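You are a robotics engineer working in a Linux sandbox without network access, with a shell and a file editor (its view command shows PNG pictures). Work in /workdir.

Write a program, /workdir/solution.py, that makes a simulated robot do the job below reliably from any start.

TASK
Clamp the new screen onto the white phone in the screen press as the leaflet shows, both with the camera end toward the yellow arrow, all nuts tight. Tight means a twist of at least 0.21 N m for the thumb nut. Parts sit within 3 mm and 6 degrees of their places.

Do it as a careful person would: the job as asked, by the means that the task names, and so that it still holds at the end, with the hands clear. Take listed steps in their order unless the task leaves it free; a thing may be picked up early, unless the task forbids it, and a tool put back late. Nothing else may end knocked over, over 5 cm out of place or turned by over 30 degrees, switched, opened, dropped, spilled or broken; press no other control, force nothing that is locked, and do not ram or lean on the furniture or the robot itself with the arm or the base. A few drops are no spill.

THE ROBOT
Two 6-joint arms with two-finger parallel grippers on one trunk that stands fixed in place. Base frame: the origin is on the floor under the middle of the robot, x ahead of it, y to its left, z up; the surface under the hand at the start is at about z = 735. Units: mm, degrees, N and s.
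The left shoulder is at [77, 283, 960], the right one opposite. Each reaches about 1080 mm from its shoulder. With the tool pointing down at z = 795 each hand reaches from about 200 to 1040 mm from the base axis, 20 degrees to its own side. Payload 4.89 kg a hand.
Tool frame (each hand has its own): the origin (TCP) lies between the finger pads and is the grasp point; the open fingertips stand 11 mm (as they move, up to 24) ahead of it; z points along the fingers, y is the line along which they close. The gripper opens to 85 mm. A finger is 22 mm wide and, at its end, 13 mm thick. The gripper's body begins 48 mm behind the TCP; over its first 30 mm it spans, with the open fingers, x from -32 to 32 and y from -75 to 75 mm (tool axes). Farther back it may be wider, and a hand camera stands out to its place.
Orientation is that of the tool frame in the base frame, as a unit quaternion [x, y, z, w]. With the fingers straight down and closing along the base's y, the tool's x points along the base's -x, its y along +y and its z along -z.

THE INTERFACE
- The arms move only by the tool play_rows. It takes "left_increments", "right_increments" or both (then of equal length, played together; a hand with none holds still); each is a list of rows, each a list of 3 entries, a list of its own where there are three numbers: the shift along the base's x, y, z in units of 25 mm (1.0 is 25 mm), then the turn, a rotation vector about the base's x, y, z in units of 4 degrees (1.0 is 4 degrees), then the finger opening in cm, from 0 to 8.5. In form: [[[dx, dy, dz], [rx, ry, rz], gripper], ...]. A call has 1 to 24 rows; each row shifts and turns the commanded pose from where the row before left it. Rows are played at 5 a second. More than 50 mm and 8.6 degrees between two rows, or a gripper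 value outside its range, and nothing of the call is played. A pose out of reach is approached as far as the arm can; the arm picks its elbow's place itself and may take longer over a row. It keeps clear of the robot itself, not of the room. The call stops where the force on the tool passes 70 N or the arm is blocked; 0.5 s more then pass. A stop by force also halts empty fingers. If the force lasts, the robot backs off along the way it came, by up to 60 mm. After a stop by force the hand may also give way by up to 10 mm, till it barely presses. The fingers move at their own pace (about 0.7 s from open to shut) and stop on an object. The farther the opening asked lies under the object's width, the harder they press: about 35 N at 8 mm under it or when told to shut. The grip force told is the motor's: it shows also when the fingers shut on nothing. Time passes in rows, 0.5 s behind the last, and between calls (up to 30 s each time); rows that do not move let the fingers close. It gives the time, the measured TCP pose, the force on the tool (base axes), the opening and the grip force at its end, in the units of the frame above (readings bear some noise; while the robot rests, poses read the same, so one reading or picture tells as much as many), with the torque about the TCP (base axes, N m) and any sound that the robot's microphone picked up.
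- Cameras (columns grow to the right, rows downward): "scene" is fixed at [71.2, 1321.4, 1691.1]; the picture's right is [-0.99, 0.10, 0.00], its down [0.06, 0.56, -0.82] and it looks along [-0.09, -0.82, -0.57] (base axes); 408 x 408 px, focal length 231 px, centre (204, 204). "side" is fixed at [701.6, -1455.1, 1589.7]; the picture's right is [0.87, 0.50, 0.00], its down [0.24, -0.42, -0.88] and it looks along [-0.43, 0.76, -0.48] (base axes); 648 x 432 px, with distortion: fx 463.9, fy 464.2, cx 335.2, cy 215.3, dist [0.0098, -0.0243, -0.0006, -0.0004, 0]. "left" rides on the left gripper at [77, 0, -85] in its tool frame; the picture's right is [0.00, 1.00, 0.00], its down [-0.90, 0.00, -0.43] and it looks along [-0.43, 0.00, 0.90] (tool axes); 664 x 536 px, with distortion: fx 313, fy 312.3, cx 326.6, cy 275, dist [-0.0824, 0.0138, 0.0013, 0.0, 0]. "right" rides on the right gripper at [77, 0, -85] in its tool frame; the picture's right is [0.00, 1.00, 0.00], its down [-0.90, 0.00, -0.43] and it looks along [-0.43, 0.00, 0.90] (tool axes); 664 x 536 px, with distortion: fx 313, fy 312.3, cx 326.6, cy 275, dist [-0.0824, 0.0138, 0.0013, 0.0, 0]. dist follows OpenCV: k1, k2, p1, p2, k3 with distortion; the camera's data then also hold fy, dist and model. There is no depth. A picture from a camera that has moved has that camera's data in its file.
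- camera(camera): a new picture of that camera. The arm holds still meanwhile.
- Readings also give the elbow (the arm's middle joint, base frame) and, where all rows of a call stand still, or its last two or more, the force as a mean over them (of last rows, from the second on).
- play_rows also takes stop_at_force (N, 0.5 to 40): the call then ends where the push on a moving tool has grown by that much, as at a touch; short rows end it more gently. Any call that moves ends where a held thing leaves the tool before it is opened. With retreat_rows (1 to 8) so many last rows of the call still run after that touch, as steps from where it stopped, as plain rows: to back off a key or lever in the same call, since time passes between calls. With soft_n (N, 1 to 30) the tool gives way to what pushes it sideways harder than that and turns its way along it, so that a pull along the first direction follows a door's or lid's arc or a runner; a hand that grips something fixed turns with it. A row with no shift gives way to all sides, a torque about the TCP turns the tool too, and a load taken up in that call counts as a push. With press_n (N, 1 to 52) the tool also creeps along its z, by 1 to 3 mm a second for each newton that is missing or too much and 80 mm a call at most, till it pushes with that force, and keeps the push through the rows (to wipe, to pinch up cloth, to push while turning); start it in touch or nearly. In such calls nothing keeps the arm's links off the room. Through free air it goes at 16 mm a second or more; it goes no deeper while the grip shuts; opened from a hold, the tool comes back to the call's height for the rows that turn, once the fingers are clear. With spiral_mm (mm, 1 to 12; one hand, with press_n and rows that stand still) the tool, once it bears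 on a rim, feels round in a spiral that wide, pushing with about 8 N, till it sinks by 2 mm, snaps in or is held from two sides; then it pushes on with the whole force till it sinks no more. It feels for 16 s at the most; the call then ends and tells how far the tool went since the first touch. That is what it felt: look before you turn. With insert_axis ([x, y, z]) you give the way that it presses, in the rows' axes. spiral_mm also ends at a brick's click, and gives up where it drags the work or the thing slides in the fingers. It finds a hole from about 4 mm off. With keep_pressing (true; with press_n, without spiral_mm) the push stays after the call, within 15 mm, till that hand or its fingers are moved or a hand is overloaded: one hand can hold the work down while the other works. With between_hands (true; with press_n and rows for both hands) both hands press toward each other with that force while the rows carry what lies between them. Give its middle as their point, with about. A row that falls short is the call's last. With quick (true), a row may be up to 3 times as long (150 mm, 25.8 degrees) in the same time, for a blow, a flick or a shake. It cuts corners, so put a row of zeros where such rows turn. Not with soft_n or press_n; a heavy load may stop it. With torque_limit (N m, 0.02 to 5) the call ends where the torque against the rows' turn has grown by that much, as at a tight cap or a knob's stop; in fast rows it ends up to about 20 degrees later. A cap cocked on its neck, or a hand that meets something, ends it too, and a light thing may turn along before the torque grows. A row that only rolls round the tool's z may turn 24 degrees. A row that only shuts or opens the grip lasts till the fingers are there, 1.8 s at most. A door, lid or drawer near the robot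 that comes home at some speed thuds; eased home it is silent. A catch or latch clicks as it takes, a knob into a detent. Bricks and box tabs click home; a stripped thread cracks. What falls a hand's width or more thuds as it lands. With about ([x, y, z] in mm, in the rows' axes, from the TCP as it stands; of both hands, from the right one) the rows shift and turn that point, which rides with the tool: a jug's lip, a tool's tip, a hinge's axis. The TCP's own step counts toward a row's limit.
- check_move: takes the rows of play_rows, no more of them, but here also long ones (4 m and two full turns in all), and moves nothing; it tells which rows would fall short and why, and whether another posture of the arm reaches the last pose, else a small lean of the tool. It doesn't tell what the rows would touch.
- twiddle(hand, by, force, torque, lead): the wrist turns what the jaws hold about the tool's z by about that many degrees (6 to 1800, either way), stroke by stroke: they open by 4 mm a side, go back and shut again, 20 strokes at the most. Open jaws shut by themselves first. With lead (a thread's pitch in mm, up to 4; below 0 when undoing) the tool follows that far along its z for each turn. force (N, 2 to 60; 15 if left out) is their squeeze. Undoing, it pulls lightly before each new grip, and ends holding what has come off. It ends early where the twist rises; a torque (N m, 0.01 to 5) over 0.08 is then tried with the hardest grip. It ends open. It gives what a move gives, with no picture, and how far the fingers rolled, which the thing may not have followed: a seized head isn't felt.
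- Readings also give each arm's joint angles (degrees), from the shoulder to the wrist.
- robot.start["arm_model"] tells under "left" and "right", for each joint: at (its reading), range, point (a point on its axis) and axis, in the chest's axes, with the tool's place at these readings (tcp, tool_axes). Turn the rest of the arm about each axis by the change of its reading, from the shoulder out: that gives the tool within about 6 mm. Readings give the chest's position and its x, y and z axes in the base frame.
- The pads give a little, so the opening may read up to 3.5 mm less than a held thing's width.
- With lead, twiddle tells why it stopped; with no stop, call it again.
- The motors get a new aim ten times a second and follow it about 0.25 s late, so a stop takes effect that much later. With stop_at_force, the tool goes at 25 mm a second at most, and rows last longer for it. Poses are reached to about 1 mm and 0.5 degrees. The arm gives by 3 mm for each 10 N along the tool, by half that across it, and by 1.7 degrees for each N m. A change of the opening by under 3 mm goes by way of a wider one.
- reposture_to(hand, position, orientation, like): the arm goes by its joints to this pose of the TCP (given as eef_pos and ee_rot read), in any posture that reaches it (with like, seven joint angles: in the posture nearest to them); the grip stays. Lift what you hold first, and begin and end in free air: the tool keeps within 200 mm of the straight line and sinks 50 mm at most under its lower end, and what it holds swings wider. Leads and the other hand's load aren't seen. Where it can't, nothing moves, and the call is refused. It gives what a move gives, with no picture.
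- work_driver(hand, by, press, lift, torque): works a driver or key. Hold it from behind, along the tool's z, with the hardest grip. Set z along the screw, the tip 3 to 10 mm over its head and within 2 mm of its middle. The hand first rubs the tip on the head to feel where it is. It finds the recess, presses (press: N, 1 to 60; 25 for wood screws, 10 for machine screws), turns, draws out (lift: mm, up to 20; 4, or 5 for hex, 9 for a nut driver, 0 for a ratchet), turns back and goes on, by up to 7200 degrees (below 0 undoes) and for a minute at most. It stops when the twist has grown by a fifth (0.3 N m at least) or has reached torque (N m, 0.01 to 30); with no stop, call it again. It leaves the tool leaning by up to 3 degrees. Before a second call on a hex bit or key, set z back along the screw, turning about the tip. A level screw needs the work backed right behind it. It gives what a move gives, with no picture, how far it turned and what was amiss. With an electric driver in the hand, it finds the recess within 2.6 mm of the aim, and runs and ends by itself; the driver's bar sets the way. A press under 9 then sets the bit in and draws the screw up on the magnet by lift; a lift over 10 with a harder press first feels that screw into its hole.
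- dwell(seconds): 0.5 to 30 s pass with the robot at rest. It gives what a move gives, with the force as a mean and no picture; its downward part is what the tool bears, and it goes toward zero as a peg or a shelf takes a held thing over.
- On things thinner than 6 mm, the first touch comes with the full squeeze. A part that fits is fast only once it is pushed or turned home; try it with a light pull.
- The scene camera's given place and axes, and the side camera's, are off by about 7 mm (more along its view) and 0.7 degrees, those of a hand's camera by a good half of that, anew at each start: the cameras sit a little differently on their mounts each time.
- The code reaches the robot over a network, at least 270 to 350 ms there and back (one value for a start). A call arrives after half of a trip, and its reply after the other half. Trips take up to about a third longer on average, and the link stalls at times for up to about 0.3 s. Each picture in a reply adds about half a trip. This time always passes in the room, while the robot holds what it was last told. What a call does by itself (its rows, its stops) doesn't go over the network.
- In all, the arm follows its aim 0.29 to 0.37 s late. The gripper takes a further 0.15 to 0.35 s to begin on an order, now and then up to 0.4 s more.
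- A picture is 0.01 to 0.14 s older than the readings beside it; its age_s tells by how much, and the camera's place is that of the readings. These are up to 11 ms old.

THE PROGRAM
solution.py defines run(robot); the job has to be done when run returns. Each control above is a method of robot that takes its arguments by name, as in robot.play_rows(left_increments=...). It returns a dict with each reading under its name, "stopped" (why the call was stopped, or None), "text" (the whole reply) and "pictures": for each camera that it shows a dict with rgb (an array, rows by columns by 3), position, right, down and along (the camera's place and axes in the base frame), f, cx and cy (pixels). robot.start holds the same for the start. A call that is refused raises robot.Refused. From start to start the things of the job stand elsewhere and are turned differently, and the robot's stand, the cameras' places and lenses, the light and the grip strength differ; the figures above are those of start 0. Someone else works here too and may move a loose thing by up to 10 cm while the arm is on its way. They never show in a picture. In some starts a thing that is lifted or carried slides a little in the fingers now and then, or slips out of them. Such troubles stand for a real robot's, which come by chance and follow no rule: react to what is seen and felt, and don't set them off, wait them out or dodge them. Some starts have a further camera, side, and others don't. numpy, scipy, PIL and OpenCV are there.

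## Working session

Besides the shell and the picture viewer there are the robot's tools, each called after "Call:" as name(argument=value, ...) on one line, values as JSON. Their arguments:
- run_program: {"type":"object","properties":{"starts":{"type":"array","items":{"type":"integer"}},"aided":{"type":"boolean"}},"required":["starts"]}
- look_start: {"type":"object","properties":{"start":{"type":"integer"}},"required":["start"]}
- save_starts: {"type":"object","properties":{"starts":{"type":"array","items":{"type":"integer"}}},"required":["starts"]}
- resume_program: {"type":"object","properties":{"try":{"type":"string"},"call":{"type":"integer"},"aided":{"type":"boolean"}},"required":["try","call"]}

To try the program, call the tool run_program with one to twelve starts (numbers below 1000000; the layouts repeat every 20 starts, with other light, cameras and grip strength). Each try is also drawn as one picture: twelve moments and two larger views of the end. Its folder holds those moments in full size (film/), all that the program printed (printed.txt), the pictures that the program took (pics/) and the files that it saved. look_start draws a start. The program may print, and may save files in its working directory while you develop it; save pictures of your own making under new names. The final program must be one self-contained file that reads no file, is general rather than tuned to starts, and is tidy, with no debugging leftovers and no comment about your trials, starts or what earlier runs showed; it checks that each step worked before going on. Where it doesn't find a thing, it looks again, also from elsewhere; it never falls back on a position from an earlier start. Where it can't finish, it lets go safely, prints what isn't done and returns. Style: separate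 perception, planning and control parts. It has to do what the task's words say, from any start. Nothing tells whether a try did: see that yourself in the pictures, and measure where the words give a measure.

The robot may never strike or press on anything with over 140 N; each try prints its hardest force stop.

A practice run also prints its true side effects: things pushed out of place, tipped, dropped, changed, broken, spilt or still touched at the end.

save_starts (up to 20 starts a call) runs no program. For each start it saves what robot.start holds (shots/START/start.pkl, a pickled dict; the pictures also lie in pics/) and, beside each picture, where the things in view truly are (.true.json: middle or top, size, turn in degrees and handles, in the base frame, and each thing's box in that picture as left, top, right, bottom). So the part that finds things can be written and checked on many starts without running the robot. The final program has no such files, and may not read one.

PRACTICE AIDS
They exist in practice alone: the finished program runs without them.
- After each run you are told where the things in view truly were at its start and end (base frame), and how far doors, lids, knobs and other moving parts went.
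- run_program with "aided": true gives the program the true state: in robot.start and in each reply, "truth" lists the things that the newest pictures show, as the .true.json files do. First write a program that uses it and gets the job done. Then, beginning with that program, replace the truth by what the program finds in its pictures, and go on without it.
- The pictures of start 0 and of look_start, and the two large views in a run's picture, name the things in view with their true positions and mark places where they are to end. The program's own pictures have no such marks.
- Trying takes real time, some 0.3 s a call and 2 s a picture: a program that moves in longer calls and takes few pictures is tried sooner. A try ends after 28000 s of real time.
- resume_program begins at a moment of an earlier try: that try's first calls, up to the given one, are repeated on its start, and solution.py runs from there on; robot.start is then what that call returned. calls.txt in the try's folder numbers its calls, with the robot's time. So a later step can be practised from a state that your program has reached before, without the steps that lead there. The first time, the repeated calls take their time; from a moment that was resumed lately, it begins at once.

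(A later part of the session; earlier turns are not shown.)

```bash
cd /workdir; cat runs/007_start33/log.txt
```

```text
  pic 1
  pic 2
  pic 3
press (389.5,-41.1,750.5) yaw -1.6 tilt 0.0 0.9482470784641068 [-6.509741483682028, -34.3450093469699, -103.31509249985235, -0.12426637743290819, 0.02193184379603697, 0.16427139954340195]
  pic 4
  pic 5
red bed seen (500.9,155.7,746.1) yaw 29.4 tilt 9.0 1.0 truth (502.0,155.0,746.5) yaw 30.0 tilt 0.0
  [down touch=False depth=4.1] t=29.5 (498.9,156.6,761.9) yaw -150.7 tilt 8.8 F[-0.3 -0.3 -0.5] T[-0.05  0.01 -0.01] w=70.6 g=0.0  
  [grip] t=32.3 (498.8,156.7,762.3) yaw -150.7 tilt 8.8 F[ 0.7 -0.6 -0.8] T[-0.02  0.    0.01] w=58.1 g=41.2  
  [lift] t=33.8 (498.0,157.4,773.9) yaw -150.7 tilt 8.8 F[ 1.  -0.4 -0.1] T[ 0.02  0.03 -0.01] w=58.1 g=42.0  
  [over] t=36.1 (431.6,39.5,850.1) yaw -169.0 tilt 3.3 F[-0.9 -0.4 -0.5] T[ 0.08 -0.07  0.01] w=48.6 g=0.1 stopped in row 8 (right hand): the held thing left the tool; the comma 
  pic 6
  held [-1.37 -1.21 13.45] change [ 0.07 -1.22  2.05] [12.09  0.99  2.1 ] 0.31 press [-1.54 -1.54 -0.  ] 0.05 0.93 137
  pic 7
  held [-2.42 -0.08 13.59] change [ 1.09  1.04 -0.36] [-0.36  0.71  0.46] 0.34 press [ 0.2  -0.28 -0.  ] 0.07 0.72 84
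  err [-0.06  0.61 24.16]
  [placed True err [-0.36  0.21  9.76]] t=48.4 (386.7,-38.2,778.5) yaw 175.9 tilt 11.4 F[ 0.8  0.  -0.6] T[ 0.02  0.   -0.01] w=48.6 g=0.4 stopped in row 10 (right hand): the force on the tool changed by as mu 
  [open] t=50.6 (386.7,-38.1,778.6) yaw 175.9 tilt 11.4 F[-0.1 -0.2 -0.3] T[ 0.03  0.   -0.02] w=66.9 g=0.0  
  pic 8
  result (-2.8,1.0,19.6) yaw -0.5 tilt 7.4 0.17 want 5 ['(90.6,174.7,-4.0) yaw 38.6 tilt 0.0']
  pic 9
phone seen (554.3,40.7,750.4) yaw -0.2 tilt 0.5 1.0 truth (555.0,40.0,750.0) yaw 0.0 tilt 0.0
  [down touch=False depth=8.5] t=61.8 (554.5,39.6,762.7) yaw -179.9 tilt 0.2 F[ 1.1  0.  -0.4] T[-0.02 -0.01 -0.03] w=70.2 g=0.0  
  [grip] t=63.9 (554.5,39.6,762.9) yaw -179.9 tilt 0.2 F[-1.   0.   0.8] T[0.01 0.06 0.04] w=58.0 g=34.4  
  [lift] t=65.4 (553.7,40.1,774.6) yaw -179.9 tilt 0.2 F[-0.1  0.1 -1.2] T[-0.06  0.01 -0.03] w=58.0 g=34.2  
  [over] t=68.3 (388.7,-42.4,838.0) yaw 178.5 tilt 0.5 F[ 0.1  0.3 -0.6] T[ 0.01 -0.01  0.  ] w=58.0 g=34.3  
  pic 10
  held [ 0.24  0.49 12.89] change [ 0.02  0.5  -1.17] [-0.14 -0.2  -0.  ] 0.9 press [0.12 0.11 0.  ] 0.07 0.88 102
  pic 11
  held [ 0.53  0.51 12.68] change [-0.3   0.01  0.21] [-0.1  -0.03  0.02] 0.83 press [-0.3   0.08 -0.  ] 0.04 0.78 91
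  err [-0.25  0.7  20.01]
  [placed True err [ 0.25 -0.   16.21]] t=78.4 (390.0,-41.7,790.4) yaw 179.0 tilt 0.8 F[-0.3  0.  -0.6] T[-0.01  0.01  0.02] w=58.0 g=34.8 stopped in row 5 (right hand): the force on the tool changed by as muc 
  [open] t=80.4 (390.1,-41.7,790.2) yaw 179.0 tilt 0.3 F[0.3 0.1 0. ] T[-0.03  0.01  0.01] w=67.1 g=0.0  
  pic 12
  result (0.2,0.1,6.6) yaw 0.1 tilt 0.5 0.99 want 11 ['(0.5,0.1,6.5) yaw 0.6 tilt 0.0']
  pic 13
screen seen (554.6,-49.7,745.8) yaw -0.2 tilt 0.1 1.0 truth (555.0,-50.0,746.0) yaw 0.0 tilt 0.0
  [down touch=False depth=4.5] t=91.6 (555.1,-48.8,761.7) yaw 179.5 tilt 0.3 F[0.  0.8 0.1] T[0.02 0.   0.  ] w=70.0 g=0.1  
  [grip] t=94.3 (555.5,-48.7,762.1) yaw 179.5 tilt 0.3 F[0.2 0.2 0.3] T[-0.01  0.01  0.04] w=58.0 g=40.8  
  [lift] t=95.9 (555.9,-48.9,773.4) yaw 179.5 tilt 0.3 F[-0.4 -0.2 -0.3] T[0.02 0.02 0.01] w=58.0 g=41.4  
  [over] t=98.7 (389.6,-41.4,837.4) yaw 178.1 tilt 0.4 F[-0.2 -0.6  0.1] T[-0.01  0.01  0.01] w=58.0 g=41.6  
  pic 14
  held [ 0.66  0.44 16.27] change [ 0.26  0.44 -0.78] [ 1.71 -0.21 -0.43] 1.0 press [-0.17  0.06  0.  ] 0.09 0.94 110
  pic 15
  held [ 0.76  0.39 16.19] change [-0.1  -0.04  0.08] [-0.16  0.02  0.02] 1.0 press [-0.14  0.2  -0.  ] 0.12 0.74 90
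  err [ 0.17 -0.04 14.28]
  [placed True err [0.27 0.16 1.88]] t=105.3 (390.4,-40.8,781.6) yaw 178.7 tilt 1.4 F[-0.4  0.1 -0.8] T[-0.02  0.01  0.01] w=58.0 g=41.3 stopped in row 8 (right hand): the force on the tool changed by as muc 
  [open] t=107.3 (390.3,-40.8,781.7) yaw 178.7 tilt 1.1 F[ 0.  -0.8  0.3] T[-0.03  0.03  0.03] w=66.8 g=0.1  
  pic 16
  result (-0.1,0.3,8.5) yaw -0.0 tilt 0.2 0.99 want 13 ['(0.5,0.1,8.5) yaw 0.6 tilt 0.0']
  pic 17
yellow pad seen (573.4,-119.4,748.3) yaw 177.0 tilt 11.5 1.0 truth (574.0,-120.0,748.5) yaw 177.0 tilt 0.0
  [down touch=False depth=4.8] t=119.0 (573.3,-116.3,765.1) yaw 176.9 tilt 11.4 F[-0.4  0.9 -0.9] T[ 0.   -0.02  0.  ] w=70.7 g=0.1  
  [grip] t=121.5 (573.3,-116.4,765.2) yaw 176.9 tilt 11.4 F[0.3 0.1 1.6] T[ 0.   -0.02  0.03] w=57.9 g=41.5  
  [lift] t=123.1 (573.8,-117.3,776.8) yaw 176.9 tilt 11.4 F[0.2 1.1 0. ] T[-0.02 -0.02  0.  ] w=57.9 g=40.8  
  [over] t=125.8 (391.6,-41.7,841.1) yaw 178.3 tilt 0.2 F[-0.3 -0.1  0. ] T[ 0.01 -0.03  0.02] w=57.7 g=41.3  
  pic 18
  held [ 0.65  0.54 17.48] change [ 0.77 -0.55 -1.14] [ 2.09  0.3  -0.23] 0.99 press [0.16 0.22 0.  ] 0.11 0.91 109
  pic 19
  held [ 0.62  0.58 17.43] change [-0.03 -0.04  0.05] [-0.02 -0.02  0.04] 0.99 press [-0.34  0.3   0.  ] 0.02 0.82 97
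  err [-1.08  0.09 11.69]
  [placed True err [ 0.12 -0.01 -0.41]] t=136.8 (390.0,-42.1,785.5) yaw 178.3 tilt 2.1 F[-0.6 -0.5  0.1] T[0.02 0.03 0.06] w=57.7 g=41.7 stopped in row 7 (right hand): the force on the tool changed by as muc 
  [open] t=138.8 (390.0,-42.1,785.5) yaw 178.3 tilt 2.1 F[-0.7  0.2  0.4] T[ 0.   -0.02 -0.03] w=66.9 g=0.0  
  pic 20
  result (-0.7,-0.0,13.6) yaw -0.1 tilt 0.2 0.95 want 18 ['(0.5,0.1,14.0) yaw -179.4 tilt 0.0']
  pic 21
pressure plate seen (572.0,-242.5,753.1) yaw 152.7 tilt 0.3 0.98 truth (572.0,-243.0,754.0) yaw 153.0 tilt 0.0
  [down touch=False depth=12.5] t=150.1 (571.9,-241.8,760.7) yaw 152.8 tilt 0.2 F[0.4 0.7 0.3] T[ 0.    0.01 -0.03] w=70.5 g=0.0  
  [grip] t=152.1 (572.0,-240.4,763.0) yaw 152.9 tilt 0.5 F[0.  3.1 5.4] T[ 0.12 -0.1   0.03] w=58.0 g=33.7  
  [lift] t=153.6 (570.6,-242.4,773.1) yaw 152.8 tilt 0.2 F[ 0.3  0.  -1.9] T[-0.04  0.01 -0.02] w=58.0 g=33.3  
  [over] t=156.8 (388.0,-40.5,840.5) yaw 178.3 tilt 0.4 F[-0.4  0.8 -2.9] T[-0.02 -0.03 -0.02] w=58.0 g=33.7  
  pic 22
  held [-0.8   0.46 10.28] change [ 0.13 -0.46 -1.19] [0.16 0.15 0.11] 0.91 press [-0.18  0.22 -0.  ] 0.02 0.94 93
  pic 23
  held [-0.82  0.43 10.17] change [-0.01  0.03  0.12] [ 0.09 -0.11 -0.02] 0.92 press [-0.4   0.25 -0.  ] -0.05 0.79 90
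  err [0.08 0.05 7.21]
  [placed False err [ 0.18 -0.25 -1.19]] t=163.0 (388.5,-41.6,787.5) yaw 178.4 tilt 0.4 F[ 0.  -0.2 -1.6] T[-0.01  0.01  0.03] w=58.0 g=33.9  
  [open] t=165.0 (388.5,-41.6,787.5) yaw 178.4 tilt 0.4 F[ 1.7 -0.5  0.3] T[-0.01  0.01  0.  ] w=67.6 g=0.0  
  pic 24
  result (-0.6,0.2,22.9) yaw -0.0 tilt 0.2 0.99 want 28 ['(-0.5,0.1,23.5) yaw -179.4 tilt 0.0']
  pic 25
cross bar seen (374.6,165.6,745.0) yaw -0.2 tilt 0.0 0.98 truth (375.0,165.0,745.0) yaw 0.0 tilt 0.0
  [down touch=False depth=8.0] t=176.8 (374.9,165.3,762.2) yaw 179.7 tilt 0.2 F[-0.6  0.4  0.6] T[ 0.02  0.01 -0.02] w=31.5 g=0.1  
  [grip] t=179.0 (374.8,165.2,762.1) yaw 179.7 tilt 0.2 F[ 0.4 -0.4 -0.1] T[-0.01 -0.01  0.02] w=19.9 g=35.6  
  [lift] t=180.6 (373.9,164.4,773.5) yaw 179.7 tilt 0.2 F[-0.6 -0.2 -0.7] T[0.04 0.   0.02] w=19.9 g=35.2  
  [over] t=184.8 (426.6,-43.4,842.0) yaw 88.4 tilt 0.0 F[-0.3  0.1  0.1] T[0.   0.   0.02] w=19.9 g=35.0  
  pic 26
  held [ 0.26  0.34 17.75] change [-0.02  0.34 -0.64] [-2.67 -0.07 -0.17] 0.94 press [0.38 0.02 0.  ] 0.03 0.92 118
  err [ 0.17  0.24 35.07]
  [placed False err [ 0.27  0.94 -1.23]] t=191.4 (424.9,-41.4,803.0) yaw 88.4 tilt 3.2 F[-0.3  0.5  0.2] T[ 0.01 -0.04  0.01] w=19.9 g=35.5  
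  [open] t=193.3 (424.9,-41.4,803.0) yaw 88.4 tilt 3.2 F[-0.5  0.6  0.3] T[ 0.   -0.02  0.  ] w=28.8 g=0.0  
  pic 27
  result ['(36.5,1.1,31.5) yaw -90.4 tilt 0.0', '(-39.4,136.1,-5.5) yaw 5.6 tilt 0.0']
  pic 28
cross bar seen (354.3,95.6,745.0) yaw 3.6 tilt 0.0 0.95 truth (354.0,96.0,745.0) yaw 4.0 tilt 0.0
  [down touch=False depth=8.0] t=211.3 (354.3,97.2,761.4) yaw 3.4 tilt 0.3 F[-1.1 -0.3  0.6] T[ 0.02  0.03 -0.03] w=31.9 g=0.1  
  [grip] t=213.5 (354.3,97.2,761.6) yaw 3.4 tilt 0.3 F[ 0.4  0.2 -0.2] T[-0.03 -0.02 -0.04] w=19.8 g=33.3  
  [lift] t=215.0 (353.1,96.4,773.6) yaw 3.4 tilt 0.3 F[-0.3  0.5 -0.3] T[-0.01  0.01 -0.05] w=19.8 g=33.2  
  [over] t=219.2 (354.6,-41.1,841.7) yaw -91.6 tilt 0.4 F[-0.4  0.  -0.6] T[0.03 0.02 0.  ] w=19.8 g=33.8  
  pic 29
  held [-0.29  0.3  17.21] change [-0.1  -0.3  -0.62] [ 2.84  0.2  -0.43] 1.0 press [-0.37 -0.76 -0.  ] -0.02 0.8 103
  err [-0.34 -0.37 34.19]
  [placed False err [-0.54  0.13 -0.51]] t=229.8 (353.7,-40.9,803.2) yaw -91.3 tilt 2.7 F[ 3.3 -0.2  0.5] T[ 0.03 -0.06 -0.03] w=19.8 g=33.6  
  [open] t=231.8 (352.9,-40.8,802.3) yaw -91.3 tilt 2.7 F[-0.4 -0.4  0.3] T[-0.02 -0.01  0.  ] w=28.8 g=0.0  
  pic 30
  result ['(36.5,1.1,31.5) yaw -90.4 tilt 0.0', '(-35.5,0.1,31.5) yaw -89.4 tilt 0.0']
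  pic 31
buffer seen (255.9,71.8,748.0) yaw -125.0 tilt 0.0 0.85 truth (257.0,72.0,748.0) yaw -125.0 tilt 0.0
  [down touch=False depth=11.0] t=242.8 (255.8,70.9,762.3) yaw -95.1 tilt 0.3 F[0.3 0.4 0.7] T[ 0.02 -0.02  0.06] w=31.3 g=0.2  
  [grip] t=244.9 (255.7,70.9,762.4) yaw -95.1 tilt 0.3 F[0.4 0.4 0.9] T[ 0.04 -0.02 -0.04] w=18.1 g=28.8  
  [lift] t=246.6 (255.7,70.8,773.0) yaw -95.1 tilt 0.3 F[ 0.   0.1 -0.8] T[-0.02  0.   -0.03] w=18.1 g=29.1  
  [over] t=250.6 (425.4,3.9,842.5) yaw 178.7 tilt 0.3 F[ 0.  -0.4  0.1] T[0.01 0.03 0.01] w=18.1 g=28.3  
  pic 32
  held [-0.86  0.56 14.46] change [ 0.24 -0.51 -0.06] [0.14 0.1  0.  ] 0.92 press [-0.13  0.32 -0.  ] 0.01 0.84 158
  err [ 0.29 -0.5  27.51]
  [placed False err [ 0.69  0.8  -1.09]] t=260.6 (426.4,4.5,811.9) yaw 178.2 tilt 0.3 F[-0.3 -0.1 -0.3] T[ 0.   -0.02  0.04] w=18.1 g=28.8  
  [open] t=262.6 (426.7,3.7,812.0) yaw 178.2 tilt 0.6 F[ 0.   0.3 -0.5] T[-0.02 -0.01  0.  ] w=28.0 g=0.1  
  pic 33
  result ['(35.2,45.1,43.5) yaw 158.6 tilt 0.0', '(-103.0,194.3,-1.5) yaw -96.4 tilt 0.0', '(-81.2,-155.2,-1.5) yaw 97.6 tilt 0.0', '(50.5,105.6,-1.5) yaw 108.6 tilt 0.0']
  pic 34
buffer seen (291.4,156.7,749.0) yaw -97.9 tilt 0.0 0.95 truth (292.0,156.0,749.0) yaw -98.0 tilt 0.0
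  [down touch=False depth=12.0] t=274.1 (292.7,155.0,762.5) yaw 172.1 tilt 0.2 F[-0.1  0.6  1. ] T[-0.01 -0.02  0.01] w=30.7 g=0.1  
  [grip] t=276.3 (292.7,154.9,762.5) yaw 172.1 tilt 0.3 F[ 0.1 -0.2 -0.2] T[-0.02 -0.01  0.02] w=18.8 g=32.7  
  [lift] t=277.8 (293.0,155.0,774.8) yaw 172.1 tilt 0.3 F[-1.   0.  -0.8] T[-0.01  0.01  0.02] w=18.8 g=32.9  
  [over] t=281.0 (352.7,-87.3,841.7) yaw 178.4 tilt 0.4 F[-0.6 -0.2 -0.1] T[-0.01  0.02  0.04] w=18.8 g=32.6  
  pic 35
  held [ 1.25  0.5  13.58] change [-0.5   0.32 -0.07] [-0.04  0.34  0.  ] 0.69 press [ 0.06 -0.25 -0.  ] 0.06 0.83 84
  err [-0.27  0.28 26.6 ]
  [placed False err [ 0.43 -0.32 -1.2 ]] t=288.3 (354.0,-87.3,810.9) yaw 178.4 tilt 0.6 F[-1.9  2.   2.7] T[ 0.04  0.08 -0.02] w=18.8 g=32.7  
  [open] t=290.2 (353.9,-87.2,810.2) yaw 178.4 tilt 0.3 F[-0.6 -0.4  0.3] T[-0.03  0.03  0.02] w=27.9 g=0.1  
  pic 36
  result ['(35.2,45.1,43.5) yaw 158.6 tilt 0.0', '(-35.2,-45.9,43.5) yaw -90.4 tilt 0.0', '(-81.2,-155.2,-1.5) yaw 97.6 tilt 0.0', '(50.5,105.6,-1.5) yaw 108.6 tilt 0.0']
  pic 37
buffer seen (303.1,-193.4,749.0) yaw 96.0 tilt 0.0 0.95 truth (304.0,-194.0,749.0) yaw 96.0 tilt 0.0
  [down touch=False depth=12.0] t=301.2 (302.8,-193.4,762.4) yaw 170.9 tilt 0.2 F[ 1.4 -0.5 -0.5] T[-0.01  0.02  0.01] w=30.4 g=0.1  
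  [grip] t=303.2 (302.8,-193.4,762.8) yaw 170.9 tilt 0.2 F[ 0.3 -0.2  1.1] T[ 0.01  0.02 -0.05] w=18.3 g=31.0  
  [lift] t=304.9 (302.3,-192.4,773.6) yaw 170.9 tilt 0.2 F[ 0.3  0.7 -0.5] T[ 0.01  0.   -0.01] w=18.3 g=31.2  
  [over] t=307.7 (424.9,-87.5,842.7) yaw 178.2 tilt 0.0 F[-1.  -0.7 -0.5] T[ 0.02 -0.02 -0.02] w=18.3 g=31.0  
  pic 38
  held [-0.15  0.54 13.87] change [ 0.55 -0.05 -0.06] [ 0.4  -0.23  0.  ] 0.82 press [-0.06  0.32 -0.  ] -0.02 0.83 154
  err [ 0.04 -0.11 26.31]
  [placed False err [ 0.14 -0.71 -0.49]] t=316.0 (424.1,-89.1,811.9) yaw 178.2 tilt 0.7 F[-1.2  3.2  2.2] T[0.07 0.05 0.  ] w=18.3 g=30.8  
  [open] t=318.4 (424.1,-89.0,811.5) yaw 178.2 tilt 0.8 F[-0.2  0.1  0.5] T[ 0.01 -0.01  0.04] w=28.3 g=0.0  
  pic 39
  result ['(36.2,45.2,43.5) yaw 158.6 tilt 0.0', '(-35.2,-45.9,43.5) yaw -90.4 tilt 0.0', '(36.8,-45.9,43.5) yaw 109.6 tilt 0.0', '(50.5,105.6,-1.5) yaw 108.6 tilt 0.0']
  pic 40
buffer seen (442.7,63.0,749.0) yaw 107.0 tilt 0.0 0.89 truth (443.0,63.0,749.0) yaw 107.0 tilt 0.0
  [down touch=True depth=12.0] t=329.2 (442.8,62.4,765.7) yaw -177.9 tilt 0.1 F[-0.7  0.2  0.5] T[ 0.02 -0.01  0.  ] w=31.2 g=0.0 stopped in row 9 (right hand): the force on the tool changed by as muc 
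  [grip] t=332.7 (442.7,62.7,767.0) yaw -177.9 tilt 0.1 F[-0.2 -0.2  0.1] T[ 0.04 -0.03  0.  ] w=18.4 g=29.1  
  [lift] t=334.2 (442.6,62.4,778.9) yaw -177.9 tilt 0.1 F[ 0.  -0.9  0.2] T[ 0.03  0.   -0.01] w=18.4 g=28.7  
  [over] t=336.7 (356.0,6.7,847.7) yaw 178.3 tilt 0.3 F[ 0.   0.4 -0.2] T[-0.01 -0.02  0.03] w=18.4 g=28.7  
  pic 41
  held [ 0.28  0.33 18.08] change [ 0.4   0.2  -0.08] [ 0.67 -0.26  0.  ] 0.9 press [-0.33 -0.1   0.  ] 0.02 0.72 79
  err [-0.01  0.37 26.49]
  [placed False err [-0.71  0.07 -1.41]] t=342.6 (354.0,5.5,815.2) yaw 178.3 tilt 0.5 F[ 0.   0.1 -0.5] T[-0.02  0.03  0.03] w=18.4 g=28.7  
  [open] t=344.6 (354.1,5.6,815.2) yaw 178.3 tilt 0.3 F[-0.1 -0.1  0.6] T[ 0.01 -0.05  0.  ] w=28.3 g=0.0  
  pic 42
  result ['(36.2,45.2,43.5) yaw 158.6 tilt 0.0', '(-35.2,-45.9,43.5) yaw -90.4 tilt 0.0', '(36.8,-45.9,43.5) yaw 109.6 tilt 0.0', '(-35.8,46.1,43.5) yaw 109.6 tilt 0.0']
  pic 43
thumb nut seen (315.3,-145.5,751.0) yaw 104.2 tilt 0.0 0.95 truth (316.0,-146.0,751.0) yaw 105.0 tilt 0.0
  [down touch=False depth=14.0] t=356.0 (315.4,-146.6,760.4) yaw 176.2 tilt 0.1 F[-0.1  0.2 -0.4] T[-0.02  0.03  0.  ] w=38.3 g=0.1  
  [grip] t=358.7 (315.3,-146.3,761.3) yaw 176.2 tilt 0.2 F[-0.4  0.1  3.6] T[-0.02 -0.02 -0.01] w=25.3 g=40.9  
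  [lift] t=360.3 (315.0,-146.4,772.2) yaw 176.2 tilt 0.1 F[ 0.3  0.4 -1.3] T[-0.01 -0.04 -0.02] w=25.3 g=41.5  
  [over] t=363.2 (428.4,3.9,841.5) yaw 178.4 tilt 0.1 F[-0.5 -0.3 -1.3] T[ 0.   -0.03 -0.01] w=25.3 g=40.6  
  pic 44
  held [-0.08  0.2  10.32] change [ 0.14 -0.23 -0.01] [-0.28 -0.22  3.33] 0.82 press [-0.13  0.68 -0.  ] 0.01 0.79 149
  err [ 0.14 -0.22 14.26]
  [placed True err [-0.66 -0.42  6.46]] t=368.5 (425.9,3.9,829.3) yaw 178.4 tilt 0.0 F[-0.4  0.1  0. ] T[0.   0.03 0.01] w=25.3 g=41.4 stopped in row 6 (right hand): the force on the tool changed by as muc 
  [twiddle err [ 0.14 -0.32  4.86] wall 50] t=397.9 (426.7,4.0,827.7) yaw 178.3 tilt 0.6 F[ 0.   0.2 -0.1] T[-0.01  0.02 -0.02] w=38.7 g=0.1  ['fingers rolled: 360.0', 'strokes: 4']
  pic 45
  [twiddle err [ 0.24 -0.42  0.76] wall 167] t=464.4 (426.8,3.9,823.6) yaw 68.0 tilt 0.2 F[0.1 0.3 0. ] T[ 0.   -0.01 -0.01] w=38.7 g=0.1  ['fingers rolled: 1010.0', 'strokes: 7']
  pic 46
  result ['(36.2,46.2,63.5) yaw -177.4 tilt 0.0', '(-12.1,-190.3,0.5) yaw 53.6 tilt 0.0', '(41.6,-110.8,0.5) yaw 74.6 tilt 0.0', '(61.1,-163.2,0.5) yaw -10.4 tilt 0.0']
```

```bash
cd /workdir/dev; cat src/10_geometry.py src/20_things.py src/30_view.py
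```

```text
import itertools

import cv2
import numpy as np
from scipy.spatial.transform import Rotation

# =============================================================================
# Geometry (millimetres and degrees throughout)
# =============================================================================

UP = np.array([0.0, 0.0, 1.0])
POINTING_DOWN = np.diag([-1.0, 1.0, -1.0])


def turn(rotation_vector):
    return Rotation.from_rotvec(rotation_vector, degrees=True).as_matrix()


def turn_vector(matrix):
    return Rotation.from_matrix(matrix).as_rotvec(degrees=True)


def wrap(angle, period=360.0):
    return (angle + period / 2) % period - period / 2


def downward(yaw, pitch=0.0):
    """Tool axes with the fingers down and the camera looking toward the heading `yaw`."""
    return turn([0, 0, yaw]) @ turn([0, pitch, 0]) @ POINTING_DOWN


class Pose:
    """A rigid placement: axes R and origin p."""

    def __init__(self, R=None, p=(0, 0, 0)):
        self.R = np.eye(3) if R is None else np.array(R, float)
        self.p = np.array(p, float)

    @classmethod
    def level(cls, x, y, z, yaw=0.0):
        return cls(turn([0, 0, yaw]), (x, y, z))

    def __matmul__(self, other):
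        return Pose(self.R @ other.R, self.apply(other.p))

    def apply(self, points):
        return np.asarray(points, float) @ self.R.T + self.p

    def inverse(self):
        return Pose(self.R.T, -self.R.T @ self.p)

    def shifted(self, shift):
        return Pose(self.R, self.p + shift)

    def at_height(self, z):
        return Pose(self.R, (self.p[0], self.p[1], z))

    def nudged(self, step):
        """Shifted along and turned about its own axes."""
        return self @ Pose(turn(step[3:]), step[:3])

    def gap_to(self, other):
        """Distance and angle to another pose."""
        return np.linalg.norm(other.p - self.p), np.linalg.norm(turn_vector(self.R.T @ other.R))

    @property
    def yaw(self):
        return np.degrees(np.arctan2(self.R[1, 0], self.R[0, 0]))

    @property
    def tilt(self):
        return np.degrees(np.arccos(min(1.0, abs(self.R[2, 2]))))


def rounded_box(length, width, radius, centre=(0.0, 0.0)):
    """Anticlockwise outline of a rectangle with round corners."""
    corners = []
    for k, (sx, sy) in enumerate([(1, 1), (-1, 1), (-1, -1), (1, -1)]):
        angles = np.radians(90 * k + np.linspace(0, 90, 5 if radius else 1))
        middle = [sx * (length / 2 - radius), sy * (width / 2 - radius)]
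        corners.append(middle + radius * np.c_[np.cos(angles), np.sin(angles)])
    return np.vstack(corners) + centre


def circle(radius, centre=(0.0, 0.0), sides=24):
    angles = (np.arange(sides) + 0.5) * 2 * np.pi / sides
    return radius / np.cos(np.pi / sides) * np.c_[np.cos(angles), np.sin(angles)] + centre


def lifted(outline, z):
    return np.c_[outline, np.full(len(outline), float(z))]


# =============================================================================
# What the things and the gripper look like
#
# A thing's frame has its origin in the middle of its top face, z up and x along
# its length: toward the camera end of phone and screen, toward the press's arrow.
# =============================================================================

ALWAYS, WALL_HIDDEN, WALL_SEEN = 0, -1, 1
BRIGHTER, EITHER, DARKER = 1, 0, -1


def edge_points(outline, z=0.0, inside=EITHER, when=ALWAYS, spacing=3.0, closed=True):
    """Rows of (point, outward normal, brightness inside, when it shows) along an outline."""
    outline = np.asarray(outline, float)
    ends = np.roll(outline, -1, axis=0) if closed else outline[1:]
    rows = []
    for a, b in zip(outline, ends):
        length = np.linalg.norm(b - a)
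        along = (b - a) / length
        count = max(1, int(length / spacing))
        for share in (np.arange(count) + 0.5) / count:
            rows.append([*(a + share * (b - a)), z, along[1], -along[0], 0.0, inside, when])
    return np.array(rows)


def patch(x0, x1, y0, y1):
    return rounded_box(x1 - x0, y1 - y0, 0, ((x0 + x1) / 2, (y0 + y1) / 2))


class Kind:
    """Shape and looks of one kind of thing."""

    def __init__(self, name, outline, height, paint, edges, symmetry, count=1):
        self.name, self.outline, self.height = name, outline, height
        self.paint = paint              # (outline, colour class) in painting order
        self.edges = np.vstack(edges)
        self.symmetry = symmetry        # the turn after which it looks the same
        self.count = count
        self.length, self.width = np.ptp(outline, axis=0)
        self.is_round = symmetry < 90

    def body(self, pose, margin=0.0):
        """Corner points of its volume."""
        outline = self.outline * (1 + 2 * margin / np.array([self.length, self.width]))
        return pose.apply(np.vstack([lifted(outline, 0), lifted(outline, -self.height)]))

    def footprint(self, pose, margin=0.0):
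        return self.body(pose, margin)[:len(self.outline), :2]


STUDS = [(36, 46), (-36, -46), (36, -46), (-36, 46)]
STUD_HEIGHT = 61.0
GUIDE_HEIGHT = 23.0
THREAD_PITCH = 1.25
MAT_THICKNESS = 2.0

_slab = rounded_box(124, 58, 8)
_board, _battery = patch(38.7, 55.2, -23, 23), patch(-38, 29.4, -5, 20.3)
_glass = patch(-44.7, 44.7, -24.8, 24.8)
_bar = rounded_box(113.4, 19.8, 4)
_bar_holes = [circle(4.5, (x, 0), 16) for x in (46, -46)]
_nut, _ring, _bore = circle(13.15, sides=10) @ turn([0, 0, 18])[:2, :2].T, circle(9.5), circle(4.5, sides=20)
_base = rounded_box(169.4, 129.4, 8)
_arrow = np.array([[68.85, -11.35], [83.3, 0], [68.85, 11.35]])
_guides = [np.array([[66.6, 19], [66.6, 33.6], [52.5, 33.6]])[::sx * sy] * (sx, sy)
           for sx in (1, -1) for sy in (1, -1)]
SCREEN_MARKS = [circle(2.2, (52, 14.3), 12), patch(51.1, 52.9, -7, 7)]

BED = Kind("red bed", _slab, 5, [(_slab, "red")], [edge_points(_slab)], 180)
PHONE = Kind("phone", _slab, 6, [(_slab, "pale"), (_board, "green"), (_battery, "grey")],
             [edge_points(_slab, 0, BRIGHTER), edge_points(_battery, 0, DARKER),
              edge_points(_board, 0, DARKER)], 360)
SCREEN = Kind("screen", _slab, 2, [(_slab, "white"), (_glass, "glass")],
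              [edge_points(_slab), edge_points(_glass, 0, DARKER)], 360)
PAD = Kind("yellow pad", _slab, 5, [(_slab, "yellow")], [edge_points(_slab)], 180)
PLATE = Kind("pressure plate", _slab, 10, [(_slab, "pale")], [edge_points(_slab)], 180)
BAR = Kind("cross bar", _bar, 8, [(_bar, "orange")] + [(hole, None) for hole in _bar_holes],
           [edge_points(_bar)] + [edge_points(hole) for hole in _bar_holes], 180, 2)
BUFFER = Kind("buffer", _ring, 12, [(_ring, "dark")],
              [edge_points(_ring, 0, EITHER, WALL_HIDDEN), edge_points(_ring, 0, BRIGHTER, WALL_SEEN),
               edge_points(_ring, -12, EITHER, WALL_SEEN), edge_points(_bore, 0, DARKER)], 15, 4)
NUT = Kind("thumb nut", _nut, 14, [(_nut, "brass"), (_bore, "bore")],
           [edge_points(_nut, spacing=2), edge_points(_bore, 0, DARKER)], 36, 4)
PRESS = Kind("press", _base, 14, [(_base, "grey"), (_arrow, "yellow")],
             [edge_points(_base, 0, EITHER, WALL_HIDDEN, 4), edge_points(_arrow, 0, BRIGHTER)]
             + [edge_points(guide, GUIDE_HEIGHT, BRIGHTER, closed=False) for guide in _guides]
             + [edge_points(circle(3.07, stud, 14), STUD_HEIGHT, BRIGHTER, WALL_HIDDEN) for stud in STUDS], 360)
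LAYERS = [BED, PHONE, SCREEN, PAD, PLATE]
PARTS = LAYERS + [BAR, BUFFER, NUT]

FULL_OPENING = 85.0


def tip_reach(opening):
    """How far the fingertips stand ahead of the TCP; they swing on an arc."""
    return 24.5 - 0.96 * (57 - np.sqrt(57 ** 2 - (opening / 2 - 5.1) ** 2))


def gripper_blocks(opening):
    """The hand as convex blocks in the tool frame; each row is (half x, y from, y to, z)."""
    y, tip = opening / 2, tip_reach(opening)
    finger = [[(11, y, y + 7, tip), (11, y, y + 7, tip - 39)],
              [(8, y + 6, y + 13, tip - 3), (13, y + 5, y + 18, tip - 39)],
              [(13, y + 2, y + 18, tip - 39), (10, y + 2, y + 38, tip - 53), (20, 4, 30, -60)],
              [(12, y + 25, max(y + 38, 70), tip - 56), (14, 35, 75, -75)]]
    sections = [[(x, side * a, side * b, z) for x, a, b, z in block] for block in finger for side in (1, -1)]
    sections.append([(13, -38, 38, -48), (32, -40, 40, -62), (38, -45, 45, -80)])
    return [np.array([(sx * x, y, z) for x, a, b, z in block for sx in (1, -1) for y in (a, b)], float)
            for block in sections]


# =============================================================================
# Perception: cameras and model fitting
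# =============================================================================

class Mount:
    """How a hand camera really sits: a lever from the TCP and a twist, in its reported axes."""

    SPREAD = np.array([4.0, 4.0, 7.0, 0.4, 0.4, 0.4])

    def __init__(self, picture, tool):
        axes = reported_axes(picture)
        self.nominal = np.r_[axes.T @ (np.array(picture["position"]) - tool.p), 0, 0, 0]
        self.values = self.nominal.copy()
        self.calibrated = False


def reported_axes(picture):
    u, _, vt = np.linalg.svd(np.array([picture["right"], picture["down"], picture["along"]]).T)
    return u @ vt


class View:
    """One picture of a hand camera with the geometry that belongs to it."""

    def __init__(self, picture, tool, opening, mount):
        self.image = np.asarray(picture["rgb"])[..., :3].astype(np.float32)
        self.focal = np.array([picture["f"], picture.get("fy", picture["f"])])
        self.centre = np.array([picture["cx"], picture["cy"]])
        self.distortion = np.array(picture.get("dist", np.zeros(5)), float)
        self.axes, self.tool, self.opening, self.mount = reported_axes(picture), tool, opening, mount
        self.size = np.array(self.image.shape[1::-1])
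        self.free = np.zeros(self.image.shape[:2], np.uint8)
        self.free[3:-3, 3:-3] = 1
        self.free = self.without([tool.apply(block) for block in gripper_blocks(opening)], 5)

    def camera(self, values=None):
        values = self.mount.values if values is None else values
        return Pose(self.axes @ turn(values[3:]), self.tool.p + self.axes @ values[:3])

    def project(self, points, camera=None):
        """Pixels of base-frame points; points out of sight land far outside the picture."""
        local = (camera or self.camera()).inverse().apply(points)
        depth = np.maximum(local[..., 2], 1.0)
        x, y = local[..., 0] / depth, local[..., 1] / depth
        k1, k2, p1, p2, k3 = self.distortion
        r2 = np.minimum(x * x + y * y, 3.0)
        gain = 1 + r2 * (k1 + r2 * (k2 + r2 * k3))
        u = x * gain + 2 * p1 * x * y + p2 * (r2 + 2 * x * x)
        v = y * gain + 2 * p2 * x * y + p1 * (r2 + 2 * y * y)
        return np.clip(np.stack([u, v], -1) * self.focal + self.centre, -4000, 4000)

    def without(self, bodies, margin=2):
        """The mask of usable pixels, less those that the given convex bodies cover."""
        covered = np.zeros_like(self.free)
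        for body in bodies:
            between = (body[:, None] + body[None]).reshape(-1, 3) / 2
            cv2.fillConvexPoly(covered, cv2.convexHull(self.project(between).round().astype(np.int32)), 1)
        return self.free & (1 - cv2.dilate(covered, np.ones((2 * margin + 1,) * 2, np.uint8)))

    def sample(self, pixels, source=None, method=cv2.INTER_LINEAR):
        pixels = pixels.astype(np.float32)
        source = self.image if source is None else source
        return cv2.remap(source, pixels[..., 0], pixels[..., 1], method)

    def shows(self, pixels, mask=None):
        mask = self.free if mask is None else mask
        return self.sample(pixels.reshape(1, -1, 2), mask, cv2.INTER_NEAREST)[0] > 0

    def nearest_edges(self, pixels, normals, inside, reach):
        """Offset along each normal to the best colour edge, and that edge's strength."""
        steps = np.arange(-reach - 1, reach + 1.01, 0.5)
        line = pixels[:, None] + steps[None, :, None] * normals[:, None]
        across = 0.7 * (normals[:, ::-1] * [1, -1])[:, None]
        profile = sum(self.sample(line + k * across, method=cv2.INTER_CUBIC) for k in (-1, 0, 1)) / 3
        change = profile[:, 2:] - profile[:, :-2]
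        strength = np.linalg.norm(change, axis=2) * (change.sum(2) * inside[:, None] <= 0)
        before, here, after = strength[:, :-2], strength[:, 1:-1], strength[:, 2:]
        steps = steps[2:-2]
        merit = np.where((here >= before) & (here > after), here * np.exp(-(steps / reach) ** 2), 0)
        best = (np.arange(len(pixels)), merit.argmax(1))
        bend = np.minimum(before[best] - 2 * here[best] + after[best], -1e-6)
        offset = steps[best[1]] + np.clip(0.25 * (before[best] - after[best]) / bend, -0.25, 0.25)
        return offset, np.where(merit[best] > 0, here[best], 0)


class Match:
    """The edge points of a thing paired with the edges that one view shows."""

    MIN_STRENGTH = 9.0

    def __init__(self, kind, pose, view, mask, reach):
        camera = view.camera()
        points, outward = pose.apply(kind.edges[:, :3]), kind.edges[:, 3:6] @ pose.R.T
        pixels = view.project(points, camera)
        along = view.project(points + 0.1 * np.cross(pose.R[:, 2], outward), camera) - pixels
        normals = along[:, ::-1] * [-1, 1] / (np.linalg.norm(along, axis=1, keepdims=True) + 1e-9)
        facing = ((camera.p - points) * outward).sum(1)
        expected = view.shows(pixels, mask) & (facing * kind.edges[:, 7] >= 0)
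        offset, strength = view.nearest_edges(pixels, normals, kind.edges[:, 6], reach)
        found = expected & (strength > self.MIN_STRENGTH)
        self.view, self.expected = view, int(expected.sum())
        self.points, self.normals = kind.edges[found, :3], normals[found]
        self.targets = (pixels + offset[:, None] * normals)[found]

    def errors(self, pose, mount_values=None):
        pixels = self.view.project(pose.apply(self.points), self.view.camera(mount_values))
        return ((pixels - self.targets) * self.normals).sum(1)


class Fit:
    """A fitted pose with the share of expected edge points that agree with it."""

    def __init__(self, pose, agreeing, expected):
        self.pose, self.agreeing = pose, agreeing
        self.support = agreeing / max(expected, 1)


WIDE, NARROW = (7, 5, 3, 2, 1.5, 1.5), (3, 2, 1.5, 1.5)
LOOSE = (20, 20, 8, 10, 10, 20)
LEVEL = (20, 20, 0.01, 0.01, 0.01, 20)


def fit_pose(kind, guess, views, spread=LOOSE, reaches=WIDE, hidden_by=(), mount=None):
    """Refine a pose on the edges in the views; `spread` is how far each of its six
    coordinates may be off. With `mount`, that camera is calibrated along with it."""
    masks = [view.without(hidden_by) for view in views]
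    weight = 1 / np.r_[spread, Mount.SPREAD if mount else []]
    state = np.r_[np.zeros(6), mount.values - mount.nominal if mount else []]

    def errors(matches, x):
        pose = guess.nudged(x[:6])
        return np.concatenate([m.errors(pose, mount.nominal + x[6:] if mount else None) for m in matches])

    for reach in reaches:
        matches = [Match(kind, guess.nudged(state[:6]), view, mask, reach) for view, mask in zip(views, masks)]
        error = errors(matches, state)
        slope = np.array([errors(matches, state + 0.01 * unit) - error for unit in np.eye(len(state))]).T / 0.01
        step = np.zeros(len(state))
        for scale in (1.0, 0.6, 0.4, 0.3, 0.25):
            trust = 1 / (1 + ((error + slope @ step) / (scale * reach)) ** 2)
            step = -np.linalg.solve((slope.T * trust) @ slope + np.diag(weight ** 2),
                                    (slope.T * trust) @ error + weight ** 2 * state)
        state = state + step
        if mount:
            mount.values = mount.nominal + state[6:]
    agreeing = int((np.abs(errors(matches, state)) < 0.9).sum())
    return Fit(guess.nudged(state[:6]), agreeing, sum(m.expected for m in matches))
```

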